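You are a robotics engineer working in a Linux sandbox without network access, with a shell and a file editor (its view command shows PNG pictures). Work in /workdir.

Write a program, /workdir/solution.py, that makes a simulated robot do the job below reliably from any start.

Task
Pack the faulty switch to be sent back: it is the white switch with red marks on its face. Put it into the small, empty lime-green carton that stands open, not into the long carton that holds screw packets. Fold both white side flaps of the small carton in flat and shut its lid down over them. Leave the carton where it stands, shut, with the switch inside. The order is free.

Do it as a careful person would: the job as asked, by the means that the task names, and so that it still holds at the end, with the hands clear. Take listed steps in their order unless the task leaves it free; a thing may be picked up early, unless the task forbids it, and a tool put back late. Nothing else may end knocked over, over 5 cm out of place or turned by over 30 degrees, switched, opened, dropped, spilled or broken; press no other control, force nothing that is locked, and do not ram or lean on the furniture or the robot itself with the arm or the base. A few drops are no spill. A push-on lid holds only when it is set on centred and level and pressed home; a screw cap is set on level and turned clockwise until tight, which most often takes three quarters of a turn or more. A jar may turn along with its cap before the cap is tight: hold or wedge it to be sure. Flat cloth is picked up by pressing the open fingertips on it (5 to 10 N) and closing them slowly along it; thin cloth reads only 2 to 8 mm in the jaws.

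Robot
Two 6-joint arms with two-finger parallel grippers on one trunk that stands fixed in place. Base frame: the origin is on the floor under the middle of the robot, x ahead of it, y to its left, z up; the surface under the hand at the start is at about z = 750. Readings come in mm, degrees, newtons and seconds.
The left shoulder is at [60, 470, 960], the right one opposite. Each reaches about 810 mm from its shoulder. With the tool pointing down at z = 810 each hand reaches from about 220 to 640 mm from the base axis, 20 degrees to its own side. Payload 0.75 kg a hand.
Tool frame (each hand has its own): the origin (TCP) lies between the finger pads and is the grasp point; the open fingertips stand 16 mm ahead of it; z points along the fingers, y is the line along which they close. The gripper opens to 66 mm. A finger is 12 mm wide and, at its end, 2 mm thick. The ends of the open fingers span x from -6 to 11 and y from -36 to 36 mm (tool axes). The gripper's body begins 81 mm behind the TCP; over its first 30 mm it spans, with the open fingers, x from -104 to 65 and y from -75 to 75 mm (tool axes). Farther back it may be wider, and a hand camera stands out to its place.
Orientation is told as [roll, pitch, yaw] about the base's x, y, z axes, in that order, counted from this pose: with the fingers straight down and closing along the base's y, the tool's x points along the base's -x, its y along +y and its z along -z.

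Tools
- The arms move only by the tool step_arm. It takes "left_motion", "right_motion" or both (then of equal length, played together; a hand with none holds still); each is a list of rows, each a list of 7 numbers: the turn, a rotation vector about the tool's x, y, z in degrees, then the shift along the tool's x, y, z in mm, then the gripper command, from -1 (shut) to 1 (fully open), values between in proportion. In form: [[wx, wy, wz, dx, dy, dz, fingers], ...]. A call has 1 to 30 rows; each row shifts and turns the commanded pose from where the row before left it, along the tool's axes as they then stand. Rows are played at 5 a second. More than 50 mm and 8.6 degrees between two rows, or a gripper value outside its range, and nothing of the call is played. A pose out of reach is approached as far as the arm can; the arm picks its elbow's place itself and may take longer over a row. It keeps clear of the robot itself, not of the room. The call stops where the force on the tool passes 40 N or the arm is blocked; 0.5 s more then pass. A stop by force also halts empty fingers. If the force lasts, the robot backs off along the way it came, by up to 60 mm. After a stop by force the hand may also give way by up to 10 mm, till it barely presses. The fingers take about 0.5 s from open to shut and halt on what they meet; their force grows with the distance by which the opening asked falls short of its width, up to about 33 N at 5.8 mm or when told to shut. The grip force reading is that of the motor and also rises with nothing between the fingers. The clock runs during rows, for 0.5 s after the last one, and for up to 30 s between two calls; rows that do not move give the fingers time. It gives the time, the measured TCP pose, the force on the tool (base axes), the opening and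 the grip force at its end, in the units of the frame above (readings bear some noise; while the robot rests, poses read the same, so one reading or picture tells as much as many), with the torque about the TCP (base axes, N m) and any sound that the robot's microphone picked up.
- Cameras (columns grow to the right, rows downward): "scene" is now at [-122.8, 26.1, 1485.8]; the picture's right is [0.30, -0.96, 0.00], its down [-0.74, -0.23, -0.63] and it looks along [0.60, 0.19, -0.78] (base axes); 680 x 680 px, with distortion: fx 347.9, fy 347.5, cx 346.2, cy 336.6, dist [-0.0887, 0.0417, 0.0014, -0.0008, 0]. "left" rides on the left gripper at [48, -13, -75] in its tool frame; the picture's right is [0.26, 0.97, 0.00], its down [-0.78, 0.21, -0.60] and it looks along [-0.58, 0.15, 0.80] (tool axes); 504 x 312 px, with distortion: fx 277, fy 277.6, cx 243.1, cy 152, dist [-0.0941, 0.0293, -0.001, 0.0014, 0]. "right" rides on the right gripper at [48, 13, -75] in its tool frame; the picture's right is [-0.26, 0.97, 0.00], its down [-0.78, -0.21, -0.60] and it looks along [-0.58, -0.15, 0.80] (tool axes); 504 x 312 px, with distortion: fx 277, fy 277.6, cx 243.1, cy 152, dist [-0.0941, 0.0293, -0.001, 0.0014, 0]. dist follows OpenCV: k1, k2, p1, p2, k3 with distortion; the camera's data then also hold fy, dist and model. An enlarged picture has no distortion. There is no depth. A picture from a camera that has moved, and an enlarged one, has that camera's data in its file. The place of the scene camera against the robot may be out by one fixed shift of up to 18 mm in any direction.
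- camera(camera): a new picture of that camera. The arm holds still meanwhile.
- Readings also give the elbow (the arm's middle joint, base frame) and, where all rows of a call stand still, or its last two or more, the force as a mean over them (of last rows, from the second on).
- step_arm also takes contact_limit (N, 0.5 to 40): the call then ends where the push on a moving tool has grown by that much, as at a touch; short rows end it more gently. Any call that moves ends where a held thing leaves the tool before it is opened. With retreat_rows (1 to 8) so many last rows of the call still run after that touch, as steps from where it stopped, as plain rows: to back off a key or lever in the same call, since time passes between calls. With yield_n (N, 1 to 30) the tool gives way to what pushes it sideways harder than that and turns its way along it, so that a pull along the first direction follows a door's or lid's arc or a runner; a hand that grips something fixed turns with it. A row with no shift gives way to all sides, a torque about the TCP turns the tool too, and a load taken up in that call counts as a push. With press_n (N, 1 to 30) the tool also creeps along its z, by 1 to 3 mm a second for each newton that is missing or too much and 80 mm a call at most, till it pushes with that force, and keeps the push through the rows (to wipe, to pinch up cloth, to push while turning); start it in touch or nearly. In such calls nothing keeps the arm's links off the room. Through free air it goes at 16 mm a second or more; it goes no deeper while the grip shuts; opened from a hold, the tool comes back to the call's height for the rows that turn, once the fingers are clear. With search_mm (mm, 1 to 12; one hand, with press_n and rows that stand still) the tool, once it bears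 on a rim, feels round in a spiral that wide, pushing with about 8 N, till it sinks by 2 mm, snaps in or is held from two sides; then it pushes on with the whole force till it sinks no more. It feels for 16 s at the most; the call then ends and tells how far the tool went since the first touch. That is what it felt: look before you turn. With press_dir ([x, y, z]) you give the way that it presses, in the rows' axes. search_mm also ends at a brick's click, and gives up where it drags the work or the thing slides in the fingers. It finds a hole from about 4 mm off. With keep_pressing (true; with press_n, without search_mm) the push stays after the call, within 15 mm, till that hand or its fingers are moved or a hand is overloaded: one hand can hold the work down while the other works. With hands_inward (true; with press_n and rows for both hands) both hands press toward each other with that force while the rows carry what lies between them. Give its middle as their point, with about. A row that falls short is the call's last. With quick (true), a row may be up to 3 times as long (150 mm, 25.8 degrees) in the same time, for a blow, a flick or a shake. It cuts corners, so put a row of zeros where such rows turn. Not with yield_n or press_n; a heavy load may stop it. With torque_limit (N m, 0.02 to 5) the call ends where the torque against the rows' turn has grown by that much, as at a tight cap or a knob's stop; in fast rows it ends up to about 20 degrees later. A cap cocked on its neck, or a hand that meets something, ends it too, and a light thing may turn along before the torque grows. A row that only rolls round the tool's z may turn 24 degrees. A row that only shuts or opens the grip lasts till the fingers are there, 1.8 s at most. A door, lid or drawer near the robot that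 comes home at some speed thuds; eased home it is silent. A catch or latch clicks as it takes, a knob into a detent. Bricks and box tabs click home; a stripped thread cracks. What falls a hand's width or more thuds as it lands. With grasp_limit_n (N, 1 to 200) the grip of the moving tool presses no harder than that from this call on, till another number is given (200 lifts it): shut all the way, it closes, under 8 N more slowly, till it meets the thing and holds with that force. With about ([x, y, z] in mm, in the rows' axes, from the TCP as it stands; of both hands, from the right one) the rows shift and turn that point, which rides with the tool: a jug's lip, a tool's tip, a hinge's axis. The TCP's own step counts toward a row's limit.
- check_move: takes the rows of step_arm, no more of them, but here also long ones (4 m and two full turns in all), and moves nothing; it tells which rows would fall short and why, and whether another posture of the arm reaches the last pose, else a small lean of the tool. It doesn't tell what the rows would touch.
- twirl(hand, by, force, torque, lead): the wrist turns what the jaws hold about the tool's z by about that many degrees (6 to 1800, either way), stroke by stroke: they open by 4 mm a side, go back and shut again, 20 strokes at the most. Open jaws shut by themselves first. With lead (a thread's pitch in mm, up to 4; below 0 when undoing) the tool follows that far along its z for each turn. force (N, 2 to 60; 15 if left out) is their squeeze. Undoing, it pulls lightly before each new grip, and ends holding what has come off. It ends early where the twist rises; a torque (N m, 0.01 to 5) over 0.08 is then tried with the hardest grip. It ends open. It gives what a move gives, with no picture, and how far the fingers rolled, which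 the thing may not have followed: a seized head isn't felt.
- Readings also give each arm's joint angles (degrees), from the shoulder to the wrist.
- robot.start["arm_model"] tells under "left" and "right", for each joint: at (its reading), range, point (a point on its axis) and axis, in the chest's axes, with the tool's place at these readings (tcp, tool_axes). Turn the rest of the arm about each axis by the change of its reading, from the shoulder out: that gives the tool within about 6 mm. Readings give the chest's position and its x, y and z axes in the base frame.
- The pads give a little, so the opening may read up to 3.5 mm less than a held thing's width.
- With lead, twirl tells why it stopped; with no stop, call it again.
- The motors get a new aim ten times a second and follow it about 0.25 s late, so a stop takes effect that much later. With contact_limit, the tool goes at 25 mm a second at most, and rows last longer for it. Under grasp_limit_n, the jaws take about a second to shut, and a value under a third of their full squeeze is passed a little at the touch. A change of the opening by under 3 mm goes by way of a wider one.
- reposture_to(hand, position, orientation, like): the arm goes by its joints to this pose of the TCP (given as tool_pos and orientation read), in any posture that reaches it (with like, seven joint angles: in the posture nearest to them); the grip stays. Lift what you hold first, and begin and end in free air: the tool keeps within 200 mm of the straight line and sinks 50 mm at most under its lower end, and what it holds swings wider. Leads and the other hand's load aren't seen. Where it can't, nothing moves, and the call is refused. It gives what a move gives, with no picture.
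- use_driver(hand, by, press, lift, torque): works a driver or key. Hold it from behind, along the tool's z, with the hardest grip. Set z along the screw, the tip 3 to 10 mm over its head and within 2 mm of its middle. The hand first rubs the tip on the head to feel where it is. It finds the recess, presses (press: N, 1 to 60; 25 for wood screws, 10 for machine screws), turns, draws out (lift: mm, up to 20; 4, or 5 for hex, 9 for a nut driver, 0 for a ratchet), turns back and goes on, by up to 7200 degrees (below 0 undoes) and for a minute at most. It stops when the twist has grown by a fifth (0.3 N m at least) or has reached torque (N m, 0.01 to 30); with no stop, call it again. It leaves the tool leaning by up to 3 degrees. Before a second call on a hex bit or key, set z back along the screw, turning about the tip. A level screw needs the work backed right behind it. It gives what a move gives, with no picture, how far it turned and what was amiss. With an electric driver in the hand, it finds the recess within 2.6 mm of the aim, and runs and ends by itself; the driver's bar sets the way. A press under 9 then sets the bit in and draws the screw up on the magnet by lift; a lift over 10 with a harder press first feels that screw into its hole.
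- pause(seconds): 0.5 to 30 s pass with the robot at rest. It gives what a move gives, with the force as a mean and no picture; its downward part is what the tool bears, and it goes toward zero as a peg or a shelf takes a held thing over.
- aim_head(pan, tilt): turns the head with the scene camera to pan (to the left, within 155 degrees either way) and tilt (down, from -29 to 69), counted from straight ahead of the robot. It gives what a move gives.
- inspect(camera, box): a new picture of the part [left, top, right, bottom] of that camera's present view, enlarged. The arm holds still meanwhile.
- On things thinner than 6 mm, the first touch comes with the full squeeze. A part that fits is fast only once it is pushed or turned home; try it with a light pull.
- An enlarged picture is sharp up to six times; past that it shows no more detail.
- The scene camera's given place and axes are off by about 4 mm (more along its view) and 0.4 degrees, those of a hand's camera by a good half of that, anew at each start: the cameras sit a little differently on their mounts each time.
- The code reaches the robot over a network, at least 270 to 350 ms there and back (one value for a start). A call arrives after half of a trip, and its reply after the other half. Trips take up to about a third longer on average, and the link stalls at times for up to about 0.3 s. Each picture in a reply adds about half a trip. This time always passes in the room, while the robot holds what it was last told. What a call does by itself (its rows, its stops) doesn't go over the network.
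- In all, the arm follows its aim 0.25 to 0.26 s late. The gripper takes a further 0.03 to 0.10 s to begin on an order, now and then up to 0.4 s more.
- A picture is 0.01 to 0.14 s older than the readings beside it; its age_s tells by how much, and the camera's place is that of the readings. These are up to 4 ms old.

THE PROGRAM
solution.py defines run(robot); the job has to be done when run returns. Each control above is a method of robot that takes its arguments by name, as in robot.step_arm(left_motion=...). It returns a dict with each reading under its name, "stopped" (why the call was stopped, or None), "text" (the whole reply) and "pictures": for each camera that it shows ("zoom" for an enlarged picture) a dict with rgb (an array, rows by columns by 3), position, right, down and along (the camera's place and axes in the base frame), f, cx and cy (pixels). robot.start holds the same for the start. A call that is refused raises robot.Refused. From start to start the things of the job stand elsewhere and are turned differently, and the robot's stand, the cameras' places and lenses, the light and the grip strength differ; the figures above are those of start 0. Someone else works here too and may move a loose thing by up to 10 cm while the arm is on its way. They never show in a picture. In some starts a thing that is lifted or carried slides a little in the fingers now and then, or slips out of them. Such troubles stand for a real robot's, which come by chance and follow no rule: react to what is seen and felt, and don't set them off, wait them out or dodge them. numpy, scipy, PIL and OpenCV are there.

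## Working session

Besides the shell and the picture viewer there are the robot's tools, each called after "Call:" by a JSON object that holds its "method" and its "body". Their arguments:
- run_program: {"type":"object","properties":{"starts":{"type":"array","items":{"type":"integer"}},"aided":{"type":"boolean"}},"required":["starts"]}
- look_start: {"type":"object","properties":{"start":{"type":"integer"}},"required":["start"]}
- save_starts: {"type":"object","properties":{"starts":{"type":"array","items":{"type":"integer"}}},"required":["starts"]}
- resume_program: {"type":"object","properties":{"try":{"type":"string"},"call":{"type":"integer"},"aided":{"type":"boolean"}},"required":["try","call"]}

Start 0 reads:
time: 0.0
left_tool_pos: [309.9, 445.1, 1081.6]
left_orientation: [0.1, 0.5, -0.1]
left_ft_force: [-0.1, 0.7, -0.2]
left_wrist_torque: [-0.04, 0.05, 0.0]
left_finger_gap: 66.0
left_finger_force: 0.1
left_joint angles: [5.7, -20.0, 0.0, 106.3, -0.1, 94.2, 5.6]
left_elbow: [14.0, 475.2, 1262.0]
right_tool_pos: [289.8, 9.3, 1033.6]
right_orientation: [-0.7, 0.3, 0.1]
right_ft_force: [-1.7, -1.7, -1.3]
right_wrist_torque: [-0.02, 0.01, 0.01]
right_finger_gap: 66.0
right_finger_force: 0.0
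right_joint angles: [64.4, 43.9, 0.0, 26.9, 0.0, 110.0, 64.2]
right_elbow: [168.0, -243.9, 1134.8]
chest position: [-0.1, -0.1, 960.2]
chest axes: [[1.0, -0.0002, 0.0], [0.0002, 1.0, 0.0], [0.0, 0.0, 1.0]]
head pan, tilt: [17.2, 51.0]
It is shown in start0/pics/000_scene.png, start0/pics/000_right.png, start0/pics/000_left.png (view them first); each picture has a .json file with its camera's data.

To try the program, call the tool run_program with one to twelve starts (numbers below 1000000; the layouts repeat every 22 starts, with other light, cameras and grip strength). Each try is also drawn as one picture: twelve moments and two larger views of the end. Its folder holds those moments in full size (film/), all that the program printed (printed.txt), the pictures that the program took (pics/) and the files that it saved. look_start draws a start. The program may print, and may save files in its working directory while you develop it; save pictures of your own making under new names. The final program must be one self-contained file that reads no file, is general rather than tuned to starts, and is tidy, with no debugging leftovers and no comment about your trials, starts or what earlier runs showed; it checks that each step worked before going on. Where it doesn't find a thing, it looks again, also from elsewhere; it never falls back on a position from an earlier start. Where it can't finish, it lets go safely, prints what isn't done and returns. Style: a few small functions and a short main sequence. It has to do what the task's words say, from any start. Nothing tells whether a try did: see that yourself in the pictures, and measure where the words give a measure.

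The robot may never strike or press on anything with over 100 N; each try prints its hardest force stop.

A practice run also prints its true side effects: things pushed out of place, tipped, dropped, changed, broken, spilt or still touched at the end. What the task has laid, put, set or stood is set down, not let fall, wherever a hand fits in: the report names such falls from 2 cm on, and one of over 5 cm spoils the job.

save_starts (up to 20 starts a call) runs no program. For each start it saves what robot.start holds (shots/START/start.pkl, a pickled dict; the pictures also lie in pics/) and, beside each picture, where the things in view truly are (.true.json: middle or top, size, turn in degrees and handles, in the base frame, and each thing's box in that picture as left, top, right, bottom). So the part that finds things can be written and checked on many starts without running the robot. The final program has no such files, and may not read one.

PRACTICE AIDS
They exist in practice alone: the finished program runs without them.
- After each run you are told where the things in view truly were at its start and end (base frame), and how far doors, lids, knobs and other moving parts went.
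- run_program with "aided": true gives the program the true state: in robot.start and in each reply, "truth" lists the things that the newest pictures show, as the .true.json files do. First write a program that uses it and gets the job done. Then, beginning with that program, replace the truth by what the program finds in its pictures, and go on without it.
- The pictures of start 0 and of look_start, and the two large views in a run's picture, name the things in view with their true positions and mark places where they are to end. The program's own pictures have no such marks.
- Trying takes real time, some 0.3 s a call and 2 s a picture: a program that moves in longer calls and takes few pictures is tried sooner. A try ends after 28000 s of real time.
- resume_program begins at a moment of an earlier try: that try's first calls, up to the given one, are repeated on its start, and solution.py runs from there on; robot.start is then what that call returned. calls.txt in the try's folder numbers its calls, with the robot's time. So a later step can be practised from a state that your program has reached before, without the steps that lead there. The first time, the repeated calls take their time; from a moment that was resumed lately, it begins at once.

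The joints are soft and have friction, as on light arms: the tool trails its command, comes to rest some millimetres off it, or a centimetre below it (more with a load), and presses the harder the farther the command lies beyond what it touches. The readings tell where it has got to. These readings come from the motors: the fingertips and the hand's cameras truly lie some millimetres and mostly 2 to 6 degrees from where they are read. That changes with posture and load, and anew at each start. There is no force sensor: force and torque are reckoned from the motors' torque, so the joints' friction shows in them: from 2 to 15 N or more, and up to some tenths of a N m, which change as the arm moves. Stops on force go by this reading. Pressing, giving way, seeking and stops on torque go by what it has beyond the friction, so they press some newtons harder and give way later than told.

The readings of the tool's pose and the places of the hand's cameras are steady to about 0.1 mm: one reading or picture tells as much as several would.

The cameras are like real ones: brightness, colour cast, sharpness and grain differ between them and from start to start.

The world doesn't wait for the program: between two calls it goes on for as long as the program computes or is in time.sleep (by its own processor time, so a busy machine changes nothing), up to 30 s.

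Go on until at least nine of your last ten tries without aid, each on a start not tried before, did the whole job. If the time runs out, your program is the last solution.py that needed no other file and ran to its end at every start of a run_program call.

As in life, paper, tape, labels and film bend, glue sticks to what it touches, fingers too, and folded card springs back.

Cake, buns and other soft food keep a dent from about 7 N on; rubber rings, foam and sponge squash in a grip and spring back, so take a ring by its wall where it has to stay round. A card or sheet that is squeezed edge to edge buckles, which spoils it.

```bash
cd /workdir; ls -laR . | head -50; nproc; free -g; python3 -c "import cv2, numpy, scipy; print(cv2.__version__, numpy.__version__, scipy.__version__)"; for f in start0/pics/*.json; do echo $f; cat $f; echo; done
```

```text
.:
total 16
drwxr-xr-x  4 agent agent 4096 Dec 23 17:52 .
drwxr-xr-x 22 root  root  4096 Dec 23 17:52 ..
drwxr-xr-x  2 agent agent 4096 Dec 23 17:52 pics
drwxr-xr-x  3 agent agent 4096 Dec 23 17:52 start0

./pics:
total 8
drwxr-xr-x 2 agent agent 4096 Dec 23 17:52 .
drwxr-xr-x 4 agent agent 4096 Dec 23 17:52 ..

./start0:
total 12
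drwxr-xr-x 3 agent agent 4096 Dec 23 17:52 .
drwxr-xr-x 4 agent agent 4096 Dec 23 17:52 ..
drwxr-xr-x 2 agent agent 4096 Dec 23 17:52 pics

./start0/pics:
total 1024
drwxr-xr-x 2 agent agent   4096 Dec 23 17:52 .
drwxr-xr-x 3 agent agent   4096 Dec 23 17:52 ..
-rw-r--r-- 1 agent agent    271 Jan  1  1970 000_left.json
-rw-r--r-- 1 agent agent 226258 Jan  1  1970 000_left.png
-rw-r--r-- 1 agent agent    273 Jan  1  1970 000_right.json
-rw-r--r-- 1 agent agent 263382 Jan  1  1970 000_right.png
-rw-r--r-- 1 agent agent    274 Jan  1  1970 000_scene.json
-rw-r--r-- 1 agent agent 530879 Jan  1  1970 000_scene.png
2
               total        used        free      shared  buff/cache   available
Mem:               3           0           3           0           0           3
Swap:              0           0           0
4.12.0 2.3.5 1.16.1
start0/pics/000_left.json
{"position": [263.9, 432.7, 1157.5], "right": [-0.254, 0.9672, 0.004], "down": [0.7813, 0.2028, 0.5903], "along": [0.5702, 0.153, -0.8072], "f": 277.0, "cx": 243.1, "cy": 152.0, "fy": 277.6, "dist": [-0.0941, 0.0293, -0.001, 0.0014, 0], "model": "radial", "age_s": 0.039}
start0/pics/000_right.json
{"position": [242.9, 22.4, 1110.3], "right": [0.2545, 0.967, -0.0136], "down": [0.7796, -0.1969, 0.5944], "along": [0.5721, -0.1619, -0.804], "f": 277.0, "cx": 243.1, "cy": 152.0, "fy": 277.6, "dist": [-0.0941, 0.0293, -0.001, 0.0014, 0], "model": "radial", "age_s": 0.036}
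start0/pics/000_scene.json
{"position": [-122.8, 26.1, 1485.8], "right": [0.2958, -0.9553, 0.0], "down": [-0.7425, -0.2299, -0.6291], "along": [0.601, 0.1861, -0.7773], "f": 347.9, "cx": 346.2, "cy": 336.6, "fy": 347.5, "dist": [-0.0887, 0.0417, 0.0014, -0.0008, 0], "model": "radial", "age_s": 0.036}
```

View /workdir/start0/pics/000_scene.png

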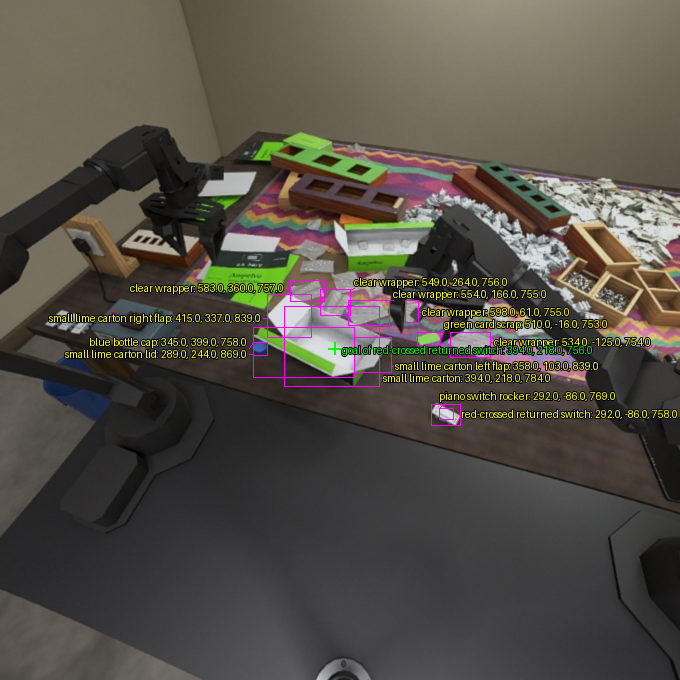

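View /workdir/start0/pics/000_right.png

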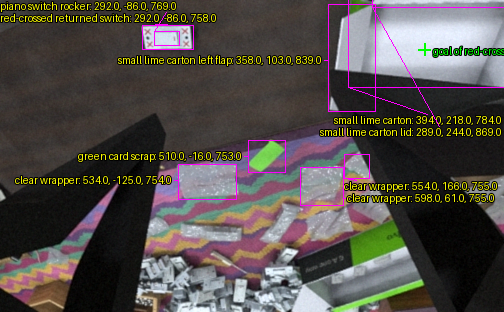

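View /workdir/start0/pics/000_left.png

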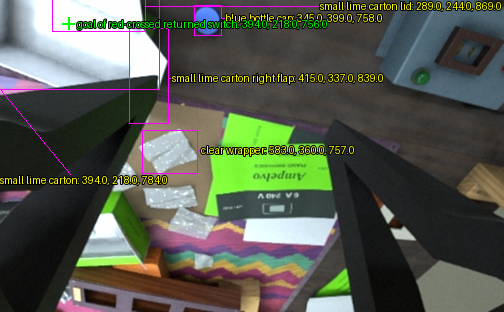

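Call:
{"method": "save_starts", "body": {"starts": [0,1,2,3,4,5,6,7,8,9,10,11,12,13,14,15,16,17,18,19]}}

```text
shots/0: start.pkl, pics/000_scene.true.json, pics/000_right.true.json, pics/000_left.true.json
shots/1: start.pkl, pics/000_scene.true.json, pics/000_right.true.json, pics/000_left.true.json
shots/2: start.pkl, pics/000_scene.true.json, pics/000_right.true.json, pics/000_left.true.json
shots/3: start.pkl, pics/000_scene.true.json, pics/000_right.true.json, pics/000_left.true.json
shots/4: start.pkl, pics/000_scene.true.json, pics/000_right.true.json, pics/000_left.true.json
shots/5: start.pkl, pics/000_scene.true.json, pics/000_right.true.json, pics/000_left.true.json
shots/6: start.pkl, pics/000_scene.true.json, pics/000_right.true.json, pics/000_left.true.json
shots/7: start.pkl, pics/000_scene.true.json, pics/000_right.true.json, pics/000_left.true.json
shots/8: start.pkl, pics/000_scene.true.json, pics/000_right.true.json, pics/000_left.true.json
shots/9: start.pkl, pics/000_scene.true.json, pics/000_right.true.json, pics/000_left.true.json
shots/10: start.pkl, pics/000_scene.true.json, pics/000_right.true.json, pics/000_left.true.json
shots/11: start.pkl, pics/000_scene.true.json, pics/000_right.true.json, pics/000_left.true.json
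shots/12: start.pkl, pics/000_scene.true.json, pics/000_right.true.json, pics/000_left.true.json
shots/13: start.pkl, pics/000_scene.true.json, pics/000_right.true.json, pics/000_left.true.json
shots/14: start.pkl, pics/000_scene.true.json, pics/000_right.true.json, pics/000_left.true.json
shots/15: start.pkl, pics/000_scene.true.json, pics/000_right.true.json, pics/000_left.true.json
shots/16: start.pkl, pics/000_scene.true.json, pics/000_right.true.json, pics/000_left.true.json
shots/17: start.pkl, pics/000_scene.true.json, pics/000_right.true.json, pics/000_left.true.json
shots/18: start.pkl, pics/000_scene.true.json, pics/000_right.true.json, pics/000_left.true.json
shots/19: start.pkl, pics/000_scene.true.json, pics/000_right.true.json, pics/000_left.true.json
```

Call:
{"method": "save_starts", "body": {"starts": [20,21,22,23,24,25,26,27,28,29,30,31,32,33,34,35,36,37,38,39]}}

```text
shots/20: start.pkl, pics/000_scene.true.json, pics/000_right.true.json, pics/000_left.true.json
shots/21: start.pkl, pics/000_scene.true.json, pics/000_right.true.json, pics/000_left.true.json
shots/22: start.pkl, pics/000_scene.true.json, pics/000_right.true.json, pics/000_left.true.json
shots/23: start.pkl, pics/000_scene.true.json, pics/000_right.true.json, pics/000_left.true.json
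shots/24: start.pkl, pics/000_scene.true.json, pics/000_right.true.json, pics/000_left.true.json
shots/25: start.pkl, pics/000_scene.true.json, pics/000_right.true.json, pics/000_left.true.json
shots/26: start.pkl, pics/000_scene.true.json, pics/000_right.true.json, pics/000_left.true.json
shots/27: start.pkl, pics/000_scene.true.json, pics/000_right.true.json, pics/000_left.true.json
shots/28: start.pkl, pics/000_scene.true.json, pics/000_right.true.json, pics/000_left.true.json
shots/29: start.pkl, pics/000_scene.true.json, pics/000_right.true.json, pics/000_left.true.json
shots/30: start.pkl, pics/000_scene.true.json, pics/000_right.true.json, pics/000_left.true.json
shots/31: start.pkl, pics/000_scene.true.json, pics/000_right.true.json, pics/000_left.true.json
shots/32: start.pkl, pics/000_scene.true.json, pics/000_right.true.json, pics/000_left.true.json
shots/33: start.pkl, pics/000_scene.true.json, pics/000_right.true.json, pics/000_left.true.json
shots/34: start.pkl, pics/000_scene.true.json, pics/000_right.true.json, pics/000_left.true.json
shots/35: start.pkl, pics/000_scene.true.json, pics/000_right.true.json, pics/000_left.true.json
shots/36: start.pkl, pics/000_scene.true.json, pics/000_right.true.json, pics/000_left.true.json
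shots/37: start.pkl, pics/000_scene.true.json, pics/000_right.true.json, pics/000_left.true.json
shots/38: start.pkl, pics/000_scene.true.json, pics/000_right.true.json, pics/000_left.true.json
shots/39: start.pkl, pics/000_scene.true.json, pics/000_right.true.json, pics/000_left.true.json
```

```bash
cd /workdir; ls shots/0 shots/0/pics; cat shots/0/pics/000_scene.true.json; python3 -c "
import pickle
d=pickle.load(open('shots/0/start.pkl','rb'))
for k,v in d.items():
    if k=='pictures':
        for c,p in v.items(): print(c,{a:(b if a!='rgb' else b.shape) for a,b in p.items()})
    else: print(k,v)
"
```

```text
shots/0:
pics
start.pkl

shots/0/pics:
000_left.json
000_left.png
000_left.true.json
000_right.json
000_right.png
000_right.true.json
000_scene.json
000_scene.png
000_scene.true.json
{"time_s": 0.0, "things": [{"name": "red-crossed returned switch", "centre": [292.0, -86.0, 758.0], "size": [58.0, 27.0, 17.0], "yaw": 73.0, "tilt": 0, "foot_top_z": [750.0, 767.0], "box": [431, 404, 460, 425]}, {"name": "small lime carton", "centre": [394.0, 218.0, 784.0], "size": [200.0, 125.0, 65.0], "yaw": 76.0, "tilt": 1, "foot_top_z": [750.0, 817.0], "box": [284, 306, 379, 386]}, {"name": "small lime carton left flap", "centre": [358.0, 103.0, 839.0], "handles": [[347.0, 82.0, 867.0]], "moves": "turns", "axis": [0.97, -0.24, 0.02], "pivot": [370.0, 122.0, 814.0], "now": 130.2, "shut_open": [0.0, 175.0], "box": [354, 337, 391, 372]}, {"name": "small lime carton right flap", "centre": [415.0, 337.0, 839.0], "handles": [[415.0, 361.0, 867.0]], "moves": "turns", "axis": [-0.97, 0.24, -0.02], "pivot": [417.0, 314.0, 814.0], "now": 130.0, "shut_open": [0.0, 175.0], "box": [267, 294, 311, 337]}, {"name": "small lime carton lid", "centre": [289.0, 244.0, 869.0], "handles": [[252.0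, 253.0, 910.0]], "moves": "turns", "axis": [-0.24, -0.97, 0.0], "pivot": [332.0, 233.0, 816.0], "now": 130.4, "shut_open": [0.0, 170.0], "box": [253, 327, 354, 377]}, {"name": "piano switch rocker", "centre": [292.0, -86.0, 769.0], "handles": [[294.0, -78.0, 771.0]], "moves": "turns", "axis": [-0.96, 0.29, 0.0], "pivot": [292.0, -86.0, 767.0], "now": 0.0, "shut_open": [0.0, 10.0], "box": [439, 408, 453, 419]}, {"name": "blue bottle cap", "centre": [345.0, 399.0, 758.0], "size": [35.0, 34.0, 16.0], "yaw": -90.0, "tilt": 0, "foot_top_z": [750.0, 766.0], "box": [253, 342, 267, 355]}, {"name": "green card scrap", "centre": [510.0, -16.0, 753.0], "corners": [[539.0, -32.0, 752.0], [504.0, 16.0, 754.0], [481.0, 0.0, 753.0], [516.0, -49.0, 753.0]], "top_z": 755.0, "own_corners": [[481.0, 0.0, 753.0], [516.0, -49.0, 753.0], [539.0, -32.0, 752.0], [504.0, 16.0, 754.0]], "lies_open": 1.0, "box": [417, 332, 440, 345]}, {"name": "clear wrapper", "centre": [534.0, -125.0, 754.0], "corners": [[580.0, -83.0, 752.0], [510.0, -67.0, 755.0], [485.0, -164.0, 752.0], [563.0, -182.0, 752.0]], "top_z": 766.0, "own_corners": [[563.0, -182.0, 752.0], [580.0, -83.0, 752.0], [510.0, -67.0, 755.0], [485.0, -164.0, 752.0]], "lies_open": 0.98, "box": [450, 332, 490, 357]}, {"name": "clear wrapper", "centre": [554.0, 166.0, 755.0], "corners": [[614.0, 150.0, 755.0], [546.0, 227.0, 757.0], [495.0, 186.0, 753.0], [565.0, 104.0, 753.0]], "top_z": 764.0, "own_corners": [[495.0, 186.0, 753.0], [565.0, 104.0, 753.0], [614.0, 150.0, 755.0], [546.0, 227.0, 757.0]], "lies_open": 0.98, "box": [348, 300, 389, 325]}, {"name": "clear wrapper", "centre": [598.0, 61.0, 755.0], "corners": [[645.0, 82.0, 752.0], [567.0, 105.0, 754.0], [552.0, 36.0, 752.0], [626.0, 18.0, 764.0]], "top_z": 766.0, "own_corners": [[552.0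, 36.0, 752.0], [626.0, 18.0, 764.0], [645.0, 82.0, 752.0], [567.0, 105.0, 754.0]], "lies_open": 0.95, "box": [405, 300, 418, 322]}, {"name": "clear wrapper", "centre": [583.0, 360.0, 757.0], "corners": [[638.0, 345.0, 762.0], [585.0, 415.0, 758.0], [529.0, 375.0, 755.0], [583.0, 305.0, 755.0]], "top_z": 762.0, "own_corners": [[529.0, 375.0, 755.0], [583.0, 305.0, 755.0], [638.0, 345.0, 762.0], [585.0, 415.0, 758.0]], "lies_open": 1.0, "box": [290, 280, 324, 301]}, {"name": "clear wrapper", "centre": [549.0, 264.0, 756.0], "corners": [[607.0, 289.0, 760.0], [502.0, 307.0, 753.0], [491.0, 238.0, 756.0], [597.0, 223.0, 753.0]], "top_z": 764.0, "own_corners": [[491.0, 238.0, 756.0], [597.0, 223.0, 753.0], [607.0, 289.0, 760.0], [502.0, 307.0, 753.0]], "lies_open": 1.0, "box": [320, 289, 350, 315]}]}stopped None
text time: 0.0
left_tool_pos: [309.9, 445.1, 1081.6]
left_orientation: [0.1, 0.5, -0.1]
left_ft_force: [-0.1, 0.7, -0.2]
left_wrist_torque: [-0.04, 0.05, 0.0]
left_finger_gap: 66.0
left_finger_force: 0.1
left_joint angles: [5.7, -20.0, 0.0, 106.3, -0.1, 94.2, 5.6]
left_elbow: [14.0, 475.2, 1262.0]
right_tool_pos: [289.8, 9.3, 1033.6]
right_orientation: [-0.7, 0.3, 0.1]
right_ft_force: [-1.7, -1.7, -1.3]
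right_wrist_torque: [-0.02, 0.01, 0.01]
right_finger_gap: 66.0
right_finger_force: 0.0
right_joint angles: [64.4, 43.9, 0.0, 26.9, 0.0, 110.0, 64.2]
right_elbow: [168.0, -243.9, 1134.8]
chest position: [-0.1, -0.1, 960.2]
chest axes: [[1.0, -0.0002, 0.0], [0.0002, 1.0, 0.0], [0.0, 0.0, 1.0]]
head pan, tilt: [17.2, 51.0]
time 0.0
left_tool_pos [309.9, 445.1, 1081.6]
left_orientation [0.1, 0.5, -0.1]
left_ft_force [-0.1, 0.7, -0.2]
left_wrist_torque [-0.04, 0.05, 0.0]
left_finger_gap 66.0
left_finger_force 0.1
left_joint angles [5.7, -20.0, 0.0, 106.3, -0.1, 94.2, 5.6]
left_elbow [14.0, 475.2, 1262.0]
right_tool_pos [289.8, 9.3, 1033.6]
right_orientation [-0.7, 0.3, 0.1]
right_ft_force [-1.7, -1.7, -1.3]
right_wrist_torque [-0.02, 0.01, 0.01]
right_finger_gap 66.0
right_finger_force 0.0
right_joint angles [64.4, 43.9, 0.0, 26.9, 0.0, 110.0, 64.2]
right_elbow [168.0, -243.9, 1134.8]
chest position [-0.1, -0.1, 960.2]
chest axes [[1.0, -0.0002, 0.0], [0.0002, 1.0, 0.0], [0.0, 0.0, 1.0]]
head pan, tilt [17.2, 51.0]
scene {'position': array([-122.8,   26.1, 1485.8]), 'right': array([ 0.2958, -0.9553,  0.    ]), 'down': array([-0.7425, -0.2299, -0.6291]), 'along': array([ 0.601 ,  0.1861, -0.7773]), 'f': 347.9, 'cx': 346.2, 'cy': 336.6, 'fy': 347.5, 'dist': array([-0.0887,  0.0417,  0.0014, -0.0008,  0.    ]), 'model': 'radial', 'age_s': 0.036, 'rgb': (680, 680, 3)}
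right {'position': array([ 242.9,   22.4, 1110.3]), 'right': array([ 0.2545,  0.967 , -0.0136]), 'down': array([ 0.7796, -0.1969,  0.5944]), 'along': array([ 0.5721, -0.1619, -0.804 ]), 'f': 277.0, 'cx': 243.1, 'cy': 152.0, 'fy': 277.6, 'dist': array([-0.0941,  0.0293, -0.001 ,  0.0014,  0.    ]), 'model': 'radial', 'age_s': 0.036, 'rgb': (312, 504, 3)}
left {'position': array([ 263.9,  432.7, 1157.5]), 'right': array([-0.254 ,  0.9672,  0.004 ]), 'down': array([0.7813, 0.2028, 0.5903]), 'along': array([ 0.5702,  0.153 , -0.8072]), 'f': 277.0, 'cx': 243.1, 'cy': 152.0, 'fy': 277.6, 'dist': array([-0.0941,  0.0293, -0.001 ,  0.0014,  0.    ]), 'model': 'radial', 'age_s': 0.039, 'rgb': (312, 504, 3)}
arm_model {'left': {'at': [5.72, -19.96, 0.0, 106.32, -0.08, 94.17, 5.58], 'range': [[-175.0, 175.0], [-104.0, 70.0], [0.0, 0.0], [2.0, 178.0], [-175.0, 175.0], [-105.0, 126.0], [-175.0, 175.0]], 'point': [[60.0, 470.0, -48.0], [60.0, 470.0, 0.0], [60.0, 470.0, 0.0], [13.8, 474.6, 302.3], [212.4, 454.7, 315.0], [311.7, 444.8, 321.3], [310.8, 445.0, 216.6]], 'axis': [[0.0, 0.0, -1.0], [0.0996, 0.995, 0.0], [0.0, 0.0, 0.0], [0.0996, 0.995, 0.0], [-0.993, 0.0994, -0.0634], [0.0995, 0.995, 0.0014], [0.0091, -0.0023, 1.0]], 'slides': [False, False, False, False, False, False, False], 'tcp': [310.0, 445.3, 121.6], 'tool_axes': [[-1.0, 0.0015, 0.0083], [0.0015, 1.0, 0.0023], [-0.0083, 0.0023, -1.0]]}, 'right': {'at': [64.38, 43.89, 0.0, 26.94, 0.04, 109.96, 64.23], 'range': [[-175.0, 175.0], [-104.0, 70.0], [0.0, 0.0], [2.0, 178.0], [-175.0, 175.0], [-105.0, 126.0], [-175.0, 175.0]], 'point': [[60.0, -470.0, -48.1], [60.0, -470.0, 0.0], [60.0, -470.0, 0.0], [168.5, -243.8, 174.9], [250.2, -73.5, 240.6], [291.0, 11.7, 273.4], [290.4, 10.4, 168.7]], 'axis': [[0.0, 0.0, 1.0], [-0.9016,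 0.4325, 0.0], [0.0, 0.0, 0.0], [-0.9016, 0.4325, 0.0], [0.4085, 0.8516, 0.3284], [-0.9018, 0.4323, 0.0007], [-0.0066, -0.0121, -0.9999]], 'slides': [False, False, False, False, False, False, False], 'tcp': [289.8, 9.3, 73.7], 'tool_axes': [[-1.0, -0.0019, 0.0058], [-0.002, 0.9999, -0.0121], [-0.0058, -0.0121, -0.9999]]}}
```

```bash
cd /workdir; cat > tab.py <<'E'
import json,pickle,numpy as np
for s in range(40):
    t=json.load(open(f'shots/{s}/pics/000_scene.true.json'))['things']
    d=pickle.load(open(f'shots/{s}/start.pkl','rb'))
    g={x['name']:x for x in t}
    sw=g.get('red-crossed returned switch',{}); c=g.get('small lime carton',{})
    print(s,'sw',sw.get('centre'),sw.get('yaw'),sw.get('size'),'| box',c.get('centre'),c.get('yaw'),c.get('size'),'|',[g.get('small lime carton '+n,{}).get('now') for n in('left flap','right flap','lid')],g.get('small lime carton lid',{}).get('pivot'),'| cap',g.get('blue bottle cap',{}).get('centre'),d['head pan, tilt'],d['pictures']['scene']['position'],d['left_tool_pos'],d['right_tool_pos'],d['chest position'])
E
python3 tab.py
python3 -c "
import json,collections
c=collections.Counter()
for s in range(40):
    for cam in ['scene']:
        for x in json.load(open(f'shots/{s}/pics/000_{cam}.true.json'))['things']: c[x['name']]+=1
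print(c)"
python3 -c "
from PIL import Image
for k in range(2):
    W=Image.new('RGB',(4*480,3*360))
    for i in range(12):
        W.paste(Image.open(f'shots/{k*12+i}/pics/000_scene.png').crop((100,140,580,500)),((i%4)*480,(i//4)*360))
    W.save(f'pics/m{k}.png')
"
```

```text
0 sw [292.0, -86.0, 758.0] 73.0 [58.0, 27.0, 17.0] | box [394.0, 218.0, 784.0] 76.0 [200.0, 125.0, 65.0] | [130.2, 130.0, 130.4] [332.0, 233.0, 816.0] | cap [345.0, 399.0, 758.0] [17.2, 51.0] [-122.8   26.1 1485.8] [309.9, 445.1, 1081.6] [289.8, 9.3, 1033.6] [-0.1, -0.1, 960.2]
1 sw [438.0, -184.0, 758.0] -64.0 [58.0, 27.0, 17.0] | box [375.0, 59.0, 782.0] -76.0 [200.0, 125.0, 65.0] | [130.0, 130.0, 130.2] [436.0, 74.0, 816.0] | cap [345.0, 389.0, 758.0] [7.4, 51.3] [-119.9   11.2 1485.4] [305.4, 180.1, 1068.4] [334.4, -114.7, 1034.2] [0.1, 0.1, 959.9]
2 sw [254.0, -483.0, 758.0] -30.0 [58.0, 27.0, 17.0] | box [360.0, -111.0, 782.0] -75.0 [200.0, 125.0, 65.0] | [130.0, 130.0, 130.2] [420.0, -95.0, 816.0] | cap [345.0, 111.0, 758.0] [-17.1, 51.6] [-123.3  -25.8 1485. ] [290.2, -1.3, 1033.9] [390.3, -315.6, 1077.2] [0.0, 0.0, 959.8]
3 sw [371.0, -246.0, 758.0] -106.0 [58.0, 27.0, 17.0] | box [363.0, 37.0, 782.0] 15.0 [200.0, 125.0, 65.0] | [130.0, 130.0, 130.2] [347.0, 97.0, 816.0] | cap [395.0, 301.0, 758.0] [5.0, 47.6] [-115.2    8.2 1491.2] [358.6, 215.4, 1035.4] [279.5, -78.5, 1080.1] [0.1, -0.2, 960.2]
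4 sw [357.0, -210.0, 758.0] 174.0 [58.0, 27.0, 17.0] | box [389.0, -19.0, 782.0] -35.0 [200.0, 125.0, 65.0] | [130.0, 130.0, 130.2] [425.0, 32.0, 816.0] | cap [395.0, 238.0, 758.0] [-0.6, 55.4] [-1.2440e+02 -9.0000e-01  1.4793e+03] [341.7, 94.9, 1034.2] [360.8, -210.8, 1036.4] [-0.1, 0.1, 960.0]
5 sw [306.0, -291.0, 758.0] 66.0 [58.0, 27.0, 17.0] | box [320.0, -58.0, 782.0] 107.0 [200.0, 125.0, 65.0] | [130.0, 130.0, 130.2] [260.0, -77.0, 816.0] | cap [295.0, 209.0, 758.0] [-22.7, 52.3] [-127.2  -33.5 1483.8] [351.7, 43.7, 1033.2] [312.7, -278.2, 1104.3] [0.2, 0.0, 960.0]
6 sw [420.0, -26.0, 758.0] 83.0 [58.0, 27.0, 17.0] | box [284.0, 105.0, 782.0] -101.0 [200.0, 125.0, 65.0] | [130.0, 130.0, 130.2] [345.0, 93.0, 816.0] | cap [345.0, 411.0, 758.0] [16.8, 48.5] [-119.8   26.3 1489.8] [307.5, 284.1, 1138.5] [352.3, -34.3, 1032.9] [0.1, -0.1, 959.8]
7 sw [401.0, -210.0, 758.0] -37.0 [58.0, 27.0, 17.0] | box [331.0, -34.0, 782.0] 32.0 [200.0, 125.0, 65.0] | [130.0, 130.0, 130.2] [298.0, 19.0, 816.0] | cap [345.0, 177.0, 758.0] [8.6, 54.2] [-123.9   12.6 1481. ] [273.7, 97.2, 1101.9] [290.6, -202.4, 1112.8] [0.1, -0.1, 960.1]
8 sw [399.0, -169.0, 758.0] -154.0 [58.0, 27.0, 17.0] | box [368.0, 114.0, 782.0] 115.0 [200.0, 125.0, 65.0] | [130.0, 130.0, 130.2] [312.0, 87.0, 816.0] | cap [345.0, 453.0, 758.0] [1.5, 64.1] [-136.8    1.9 1467.6] [356.7, 217.4, 1036.1] [287.3, -37.8, 1082.5] [0.1, -0.1, 960.1]
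9 sw [383.0, 56.0, 758.0] 83.0 [58.0, 27.0, 17.0] | box [411.0, 244.0, 782.0] -165.0 [200.0, 125.0, 65.0] | [130.0, 130.3, 130.1] [427.0, 184.0, 816.0] | cap [395.0, 454.0, 758.0] [14.4, 48.0] [-118.3   22.8 1490.5] [328.1, 392.5, 1077.4] [396.2, -469.3, 1037.1] [0.0, -0.0, 960.0]
10 sw [436.0, -199.0, 758.0] -95.0 [58.0, 27.0, 17.0] | box [360.0, 81.0, 782.0] -3.0 [200.0, 125.0, 65.0] | [130.0, 130.0, 130.2] [363.0, 143.0, 816.0] | cap [375.0, 360.0, 758.0] [-3.7, 55.8] [-125.1   -5.3 1478.8] [308.7, 174.7, 1104.3] [283.5, -63.3, 1089.2] [0.0, -0.1, 960.0]
11 sw [359.0, -444.0, 758.0] -168.0 [58.0, 27.0, 17.0] | box [308.0, -158.0, 782.0] -88.0 [200.0, 125.0, 65.0] | [130.0, 130.0, 130.2] [370.0, -156.0, 816.0] | cap None [-26.3, 45.1] [-122.   -41.9 1495.3] [396.2, 470.4, 1088.0] [393.9, -428.0, 1092.1] [-0.0, 0.1, 960.0]
12 sw [372.0, -448.0, 758.0] 172.0 [58.0, 27.0, 17.0] | box [370.0, -39.0, 782.0] 12.0 [200.0, 125.0, 65.0] | [130.0, 130.0, 130.2] [357.0, 22.0, 816.0] | cap [395.0, 191.0, 758.0] [-20.2, 55.0] [-128.9  -28.8 1479.8] [281.5, 71.4, 1074.1] [348.9, -230.9, 1076.8] [-0.1, -0.0, 960.0]
13 sw [455.0, -357.0, 758.0] 29.0 [58.0, 27.0, 17.0] | box [437.0, -191.0, 784.0] 67.0 [200.0, 125.0, 65.0] | [130.2, 130.0, 130.4] [378.0, -166.0, 816.0] | cap [395.0, 183.0, 758.0] [-10.3, 53.7] [-123.5  -15.1 1481.8] [290.2, 2.5, 1033.0] [310.5, -374.3, 1062.0] [0.1, 0.1, 959.9]
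14 sw [447.0, -154.0, 758.0] -169.0 [58.0, 27.0, 17.0] | box [355.0, 253.0, 782.0] -39.0 [200.0, 125.0, 65.0] | [130.0, 130.0, 130.2] [394.0, 302.0, 816.0] | cap None [20.2, 42.2] [-115.3   33.8 1500.1] [334.5, 482.4, 1147.0] [395.9, -469.6, 1037.2] [0.2, 0.1, 960.0]
15 sw [387.0, -189.0, 758.0] -110.0 [58.0, 27.0, 17.0] | box [322.0, 18.0, 782.0] 64.0 [200.0, 125.0, 65.0] | [130.0, 130.0, 130.2] [266.0, 45.0, 816.0] | cap [345.0, 396.0, 758.0] [8.0, 58.5] [-129.4   10.9 1474.9] [263.0, 122.6, 1081.3] [320.3, -150.9, 1035.1] [-0.0, 0.1, 959.9]
16 sw [349.0, -99.0, 758.0] -120.0 [58.0, 27.0, 17.0] | box [300.0, 152.0, 782.0] -86.0 [200.0, 125.0, 65.0] | [130.0, 130.0, 130.2] [362.0, 156.0, 816.0] | cap [295.0, 407.0, 758.0] [1.0, 58.4] [-1.286e+02  1.400e+00  1.475e+03] [316.4, 274.7, 1163.6] [289.6, -4.4, 1033.4] [-0.0, -0.1, 959.9]
17 sw [333.0, -470.0, 758.0] 74.0 [58.0, 27.0, 17.0] | box [308.0, -44.0, 782.0] -83.0 [200.0, 125.0, 65.0] | [130.0, 130.0, 130.2] [370.0, -37.0, 816.0] | cap [295.0, 170.0, 758.0] [-11.8, 46.8] [-115.9  -19.  1492.5] [288.5, 34.0, 1054.7] [319.7, -270.2, 1091.4] [0.1, 0.0, 960.1]
18 sw [273.0, -228.0, 758.0] 103.0 [58.0, 27.0, 17.0] | box [338.0, 123.0, 782.0] 133.0 [200.0, 125.0, 65.0] | [130.0, 130.0, 130.2] [292.0, 81.0, 816.0] | cap [298.0, 310.0, 758.0] [-0.1, 54.6] [-1.2330e+02 -1.0000e-01  1.4805e+03] [377.8, 249.2, 1070.6] [350.0, -54.5, 1034.1] [-0.0, -0.0, 960.3]
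19 sw [481.0, -346.0, 758.0] -141.0 [58.0, 27.0, 17.0] | box [358.0, -120.0, 782.0] 33.0 [200.0, 125.0, 65.0] | [130.0, 130.0, 130.2] [324.0, -68.0, 816.0] | cap [395.0, 215.0, 758.0] [-5.9, 46.5] [-114.1   -9.5 1493.1] [289.5, 10.6, 1033.6] [298.6, -293.6, 1133.8] [0.2, 0.1, 960.0]
20 sw [377.0, -164.0, 758.0] 77.0 [58.0, 27.0, 17.0] | box [340.0, 50.0, 782.0] 112.0 [200.0, 125.0, 65.0] | [130.0, 130.0, 130.2] [282.0, 26.0, 816.0] | cap [395.0, 299.0, 758.0] [-8.4, 64.6] [-138.3  -10.1 1467. ] [297.6, 192.9, 1134.0] [327.6, -134.7, 1035.0] [0.0, 0.1, 960.0]
21 sw [297.0, -282.0, 758.0] -72.0 [58.0, 27.0, 17.0] | box [307.0, -93.0, 782.0] 70.0 [200.0, 125.0, 65.0] | [130.0, 130.0, 130.2] [248.0, -72.0, 816.0] | cap [260.0, 260.0, 758.0] [-5.5, 57.6] [-127.7   -7.5 1476.2] [290.1, 11.7, 1033.4] [357.7, -360.3, 1131.5] [0.0, -0.0, 960.0]
22 sw [292.0, -86.0, 758.0] 73.0 [58.0, 27.0, 17.0] | box [394.0, 218.0, 784.0] 76.0 [200.0, 125.0, 65.0] | [130.2, 130.0, 130.4] [332.0, 233.0, 816.0] | cap [345.0, 399.0, 758.0] [19.9, 53.9] [-127.4   28.7 1481.5] [295.7, 332.6, 1062.8] [396.3, -470.6, 1037.4] [0.0, -0.0, 960.2]
23 sw [438.0, -184.0, 758.0] -64.0 [58.0, 27.0, 17.0] | box [375.0, 59.0, 782.0] -76.0 [200.0, 125.0, 65.0] | [130.0, 130.0, 130.2] [436.0, 74.0, 816.0] | cap [345.0, 389.0, 758.0] [12.5, 46.2] [-115.5   20.2 1493.5] [368.1, 199.3, 1035.5] [335.9, -111.8, 1034.2] [0.1, 0.1, 960.0]
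24 sw [254.0, -483.0, 758.0] -30.0 [58.0, 27.0, 17.0] | box [360.0, -111.0, 782.0] -75.0 [200.0, 125.0, 65.0] | [130.0, 130.0, 130.2] [420.0, -95.0, 816.0] | cap [345.0, 111.0, 758.0] [-14.5, 52.5] [-123.5  -21.7 1483.5] [290.1, 0.5, 1033.5] [345.5, -312.8, 1128.5] [-0.1, 0.2, 960.1]
25 sw [371.0, -246.0, 758.0] -106.0 [58.0, 27.0, 17.0] | box [363.0, 37.0, 782.0] 15.0 [200.0, 125.0, 65.0] | [130.0, 130.0, 130.2] [347.0, 97.0, 816.0] | cap [395.0, 301.0, 758.0] [-0.6, 60.5] [-1.3140e+02 -8.0000e-01  1.4722e+03] [269.0, 108.0, 1088.4] [327.8, -135.7, 1035.3] [-0.1, -0.1, 960.1]
26 sw [357.0, -210.0, 758.0] 174.0 [58.0, 27.0, 17.0] | box [389.0, -19.0, 782.0] -35.0 [200.0, 125.0, 65.0] | [130.0, 130.0, 130.2] [425.0, 32.0, 816.0] | cap [395.0, 238.0, 758.0] [-14.5, 46.8] [-117.   -23.3 1492.5] [327.4, 136.4, 1035.6] [328.1, -132.5, 1035.8] [0.1, -0.0, 960.1]
27 sw [306.0, -291.0, 758.0] 66.0 [58.0, 27.0, 17.0] | box [320.0, -58.0, 782.0] 107.0 [200.0, 125.0, 65.0] | [130.0, 130.0, 130.2] [260.0, -77.0, 816.0] | cap [295.0, 209.0, 758.0] [-16.4, 58.8] [-132.2  -22.  1474.6] [345.2, 79.4, 1034.2] [270.7, -228.9, 1154.5] [-0.1, -0.1, 959.8]
28 sw [420.0, -26.0, 758.0] 83.0 [58.0, 27.0, 17.0] | box [284.0, 105.0, 782.0] -101.0 [200.0, 125.0, 65.0] | [130.0, 130.0, 130.2] [345.0, 93.0, 816.0] | cap [345.0, 411.0, 758.0] [6.9, 60.9] [-132.6    9.1 1471.7] [374.4, 312.9, 1088.3] [289.3, -12.9, 1033.2] [-0.0, 0.1, 960.0]
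29 sw [401.0, -210.0, 758.0] -37.0 [58.0, 27.0, 17.0] | box [331.0, -34.0, 782.0] 32.0 [200.0, 125.0, 65.0] | [130.0, 130.0, 130.2] [298.0, 19.0, 816.0] | cap [345.0, 177.0, 758.0] [0.8, 60.9] [-1.3200e+02  1.1000e+00  1.4717e+03] [339.2, 101.4, 1034.3] [321.8, -147.5, 1035.5] [-0.2, 0.0, 960.0]
30 sw [399.0, -169.0, 758.0] -154.0 [58.0, 27.0, 17.0] | box [368.0, 114.0, 782.0] 115.0 [200.0, 125.0, 65.0] | [130.0, 130.0, 130.2] [312.0, 87.0, 816.0] | cap [345.0, 453.0, 758.0] [6.9, 48.3] [-116.3   11.  1490.1] [340.5, 243.2, 1070.1] [345.2, -78.5, 1034.7] [0.0, 0.1, 960.3]
31 sw [383.0, 56.0, 758.0] 83.0 [58.0, 27.0, 17.0] | box [411.0, 244.0, 782.0] -165.0 [200.0, 125.0, 65.0] | [130.0, 130.3, 130.1] [427.0, 184.0, 816.0] | cap None [5.2, 57.7] [-127.9    7.2 1476. ] [322.6, 413.1, 1117.2] [396.4, -469.4, 1037.1] [-0.0, 0.1, 960.0]
32 sw [436.0, -199.0, 758.0] -95.0 [58.0, 27.0, 17.0] | box [360.0, 81.0, 782.0] -3.0 [200.0, 125.0, 65.0] | [130.0, 130.0, 130.2] [363.0, 143.0, 816.0] | cap [375.0, 360.0, 758.0] [2.2, 47.5] [-114.8    3.5 1491.4] [333.3, 252.9, 1076.1] [339.2, -100.3, 1034.2] [-0.1, 0.1, 960.0]
33 sw [359.0, -444.0, 758.0] -168.0 [58.0, 27.0, 17.0] | box [308.0, -158.0, 782.0] -88.0 [200.0, 125.0, 65.0] | [130.0, 130.0, 130.2] [370.0, -156.0, 816.0] | cap None [-10.2, 43.8] [-112.3  -16.9 1497.5] [396.2, 470.2, 1099.4] [319.3, -352.3, 1103.5] [0.0, 0.1, 959.9]
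34 sw [372.0, -448.0, 758.0] 172.0 [58.0, 27.0, 17.0] | box [370.0, -39.0, 782.0] 12.0 [200.0, 125.0, 65.0] | [130.0, 130.0, 130.2] [357.0, 22.0, 816.0] | cap [395.0, 191.0, 758.0] [-11.9, 50.9] [-120.6  -18.2 1486. ] [344.5, 84.9, 1034.3] [450.9, -326.8, 1035.7] [0.0, 0.2, 960.1]
35 sw [455.0, -357.0, 758.0] 29.0 [58.0, 27.0, 17.0] | box [437.0, -191.0, 784.0] 67.0 [200.0, 125.0, 65.0] | [130.2, 130.0, 130.4] [378.0, -166.0, 816.0] | cap [395.0, 183.0, 758.0] [-16.5, 43.1] [-114.2  -27.5 1498.5] [290.1, 0.7, 1033.1] [338.2, -447.7, 1119.2] [0.1, -0.1, 960.1]
36 sw [447.0, -154.0, 758.0] -169.0 [58.0, 27.0, 17.0] | box [355.0, 253.0, 782.0] -39.0 [200.0, 125.0, 65.0] | [130.0, 130.0, 130.2] [394.0, 302.0, 816.0] | cap [345.0, 431.0, 758.0] [13.1, 45.2] [-114.7   21.4 1495.1] [317.3, 482.4, 1065.8] [396.0, -469.6, 1036.8] [0.1, -0.1, 959.9]
37 sw [387.0, -189.0, 758.0] -110.0 [58.0, 27.0, 17.0] | box [322.0, 18.0, 782.0] 64.0 [200.0, 125.0, 65.0] | [130.0, 130.0, 130.2] [266.0, 45.0, 816.0] | cap [345.0, 396.0, 758.0] [-1.5, 65.3] [-138.8   -1.7 1466.1] [325.3, 139.1, 1035.0] [319.4, -153.1, 1034.9] [-0.1, 0.1, 959.8]
38 sw [349.0, -99.0, 758.0] -120.0 [58.0, 27.0, 17.0] | box [300.0, 152.0, 782.0] -86.0 [200.0, 125.0, 65.0] | [130.0, 130.0, 130.2] [362.0, 156.0, 816.0] | cap [295.0, 407.0, 758.0] [1.2, 53.7] [-122.2    1.8 1481.8] [376.6, 449.7, 1074.2] [289.7, 1.7, 1033.2] [-0.0, 0.1, 959.9]
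39 sw [333.0, -470.0, 758.0] 74.0 [58.0, 27.0, 17.0] | box [308.0, -44.0, 782.0] -83.0 [200.0, 125.0, 65.0] | [130.0, 130.0, 130.2] [370.0, -37.0, 816.0] | cap [295.0, 170.0, 758.0] [-19.8, 55.6] [-129.6  -28.  1479. ] [352.7, 32.2, 1033.0] [347.7, -233.1, 1071.4] [0.1, -0.1, 960.2]
Counter({'clear wrapper': 112, 'piano switch rocker': 60, 'blanking plate': 58, 'red-crossed returned switch': 40, 'small lime carton': 40, 'small lime carton left flap': 40, 'small lime carton right flap': 40, 'small lime carton lid': 40, 'blue bottle cap': 36, 'green card scrap': 24, 'wrapped screw packet': 18, 'clear switch sleeve': 17, 'wrapped piano switch': 15, 'spare phone': 9, 'green bottle cap': 7, 'earbud case lid': 7, 'small brown card': 6, 'fennel sachet': 6, 'earbud case': 3, 'torn-open carton': 3, 'socket insert': 2})
```

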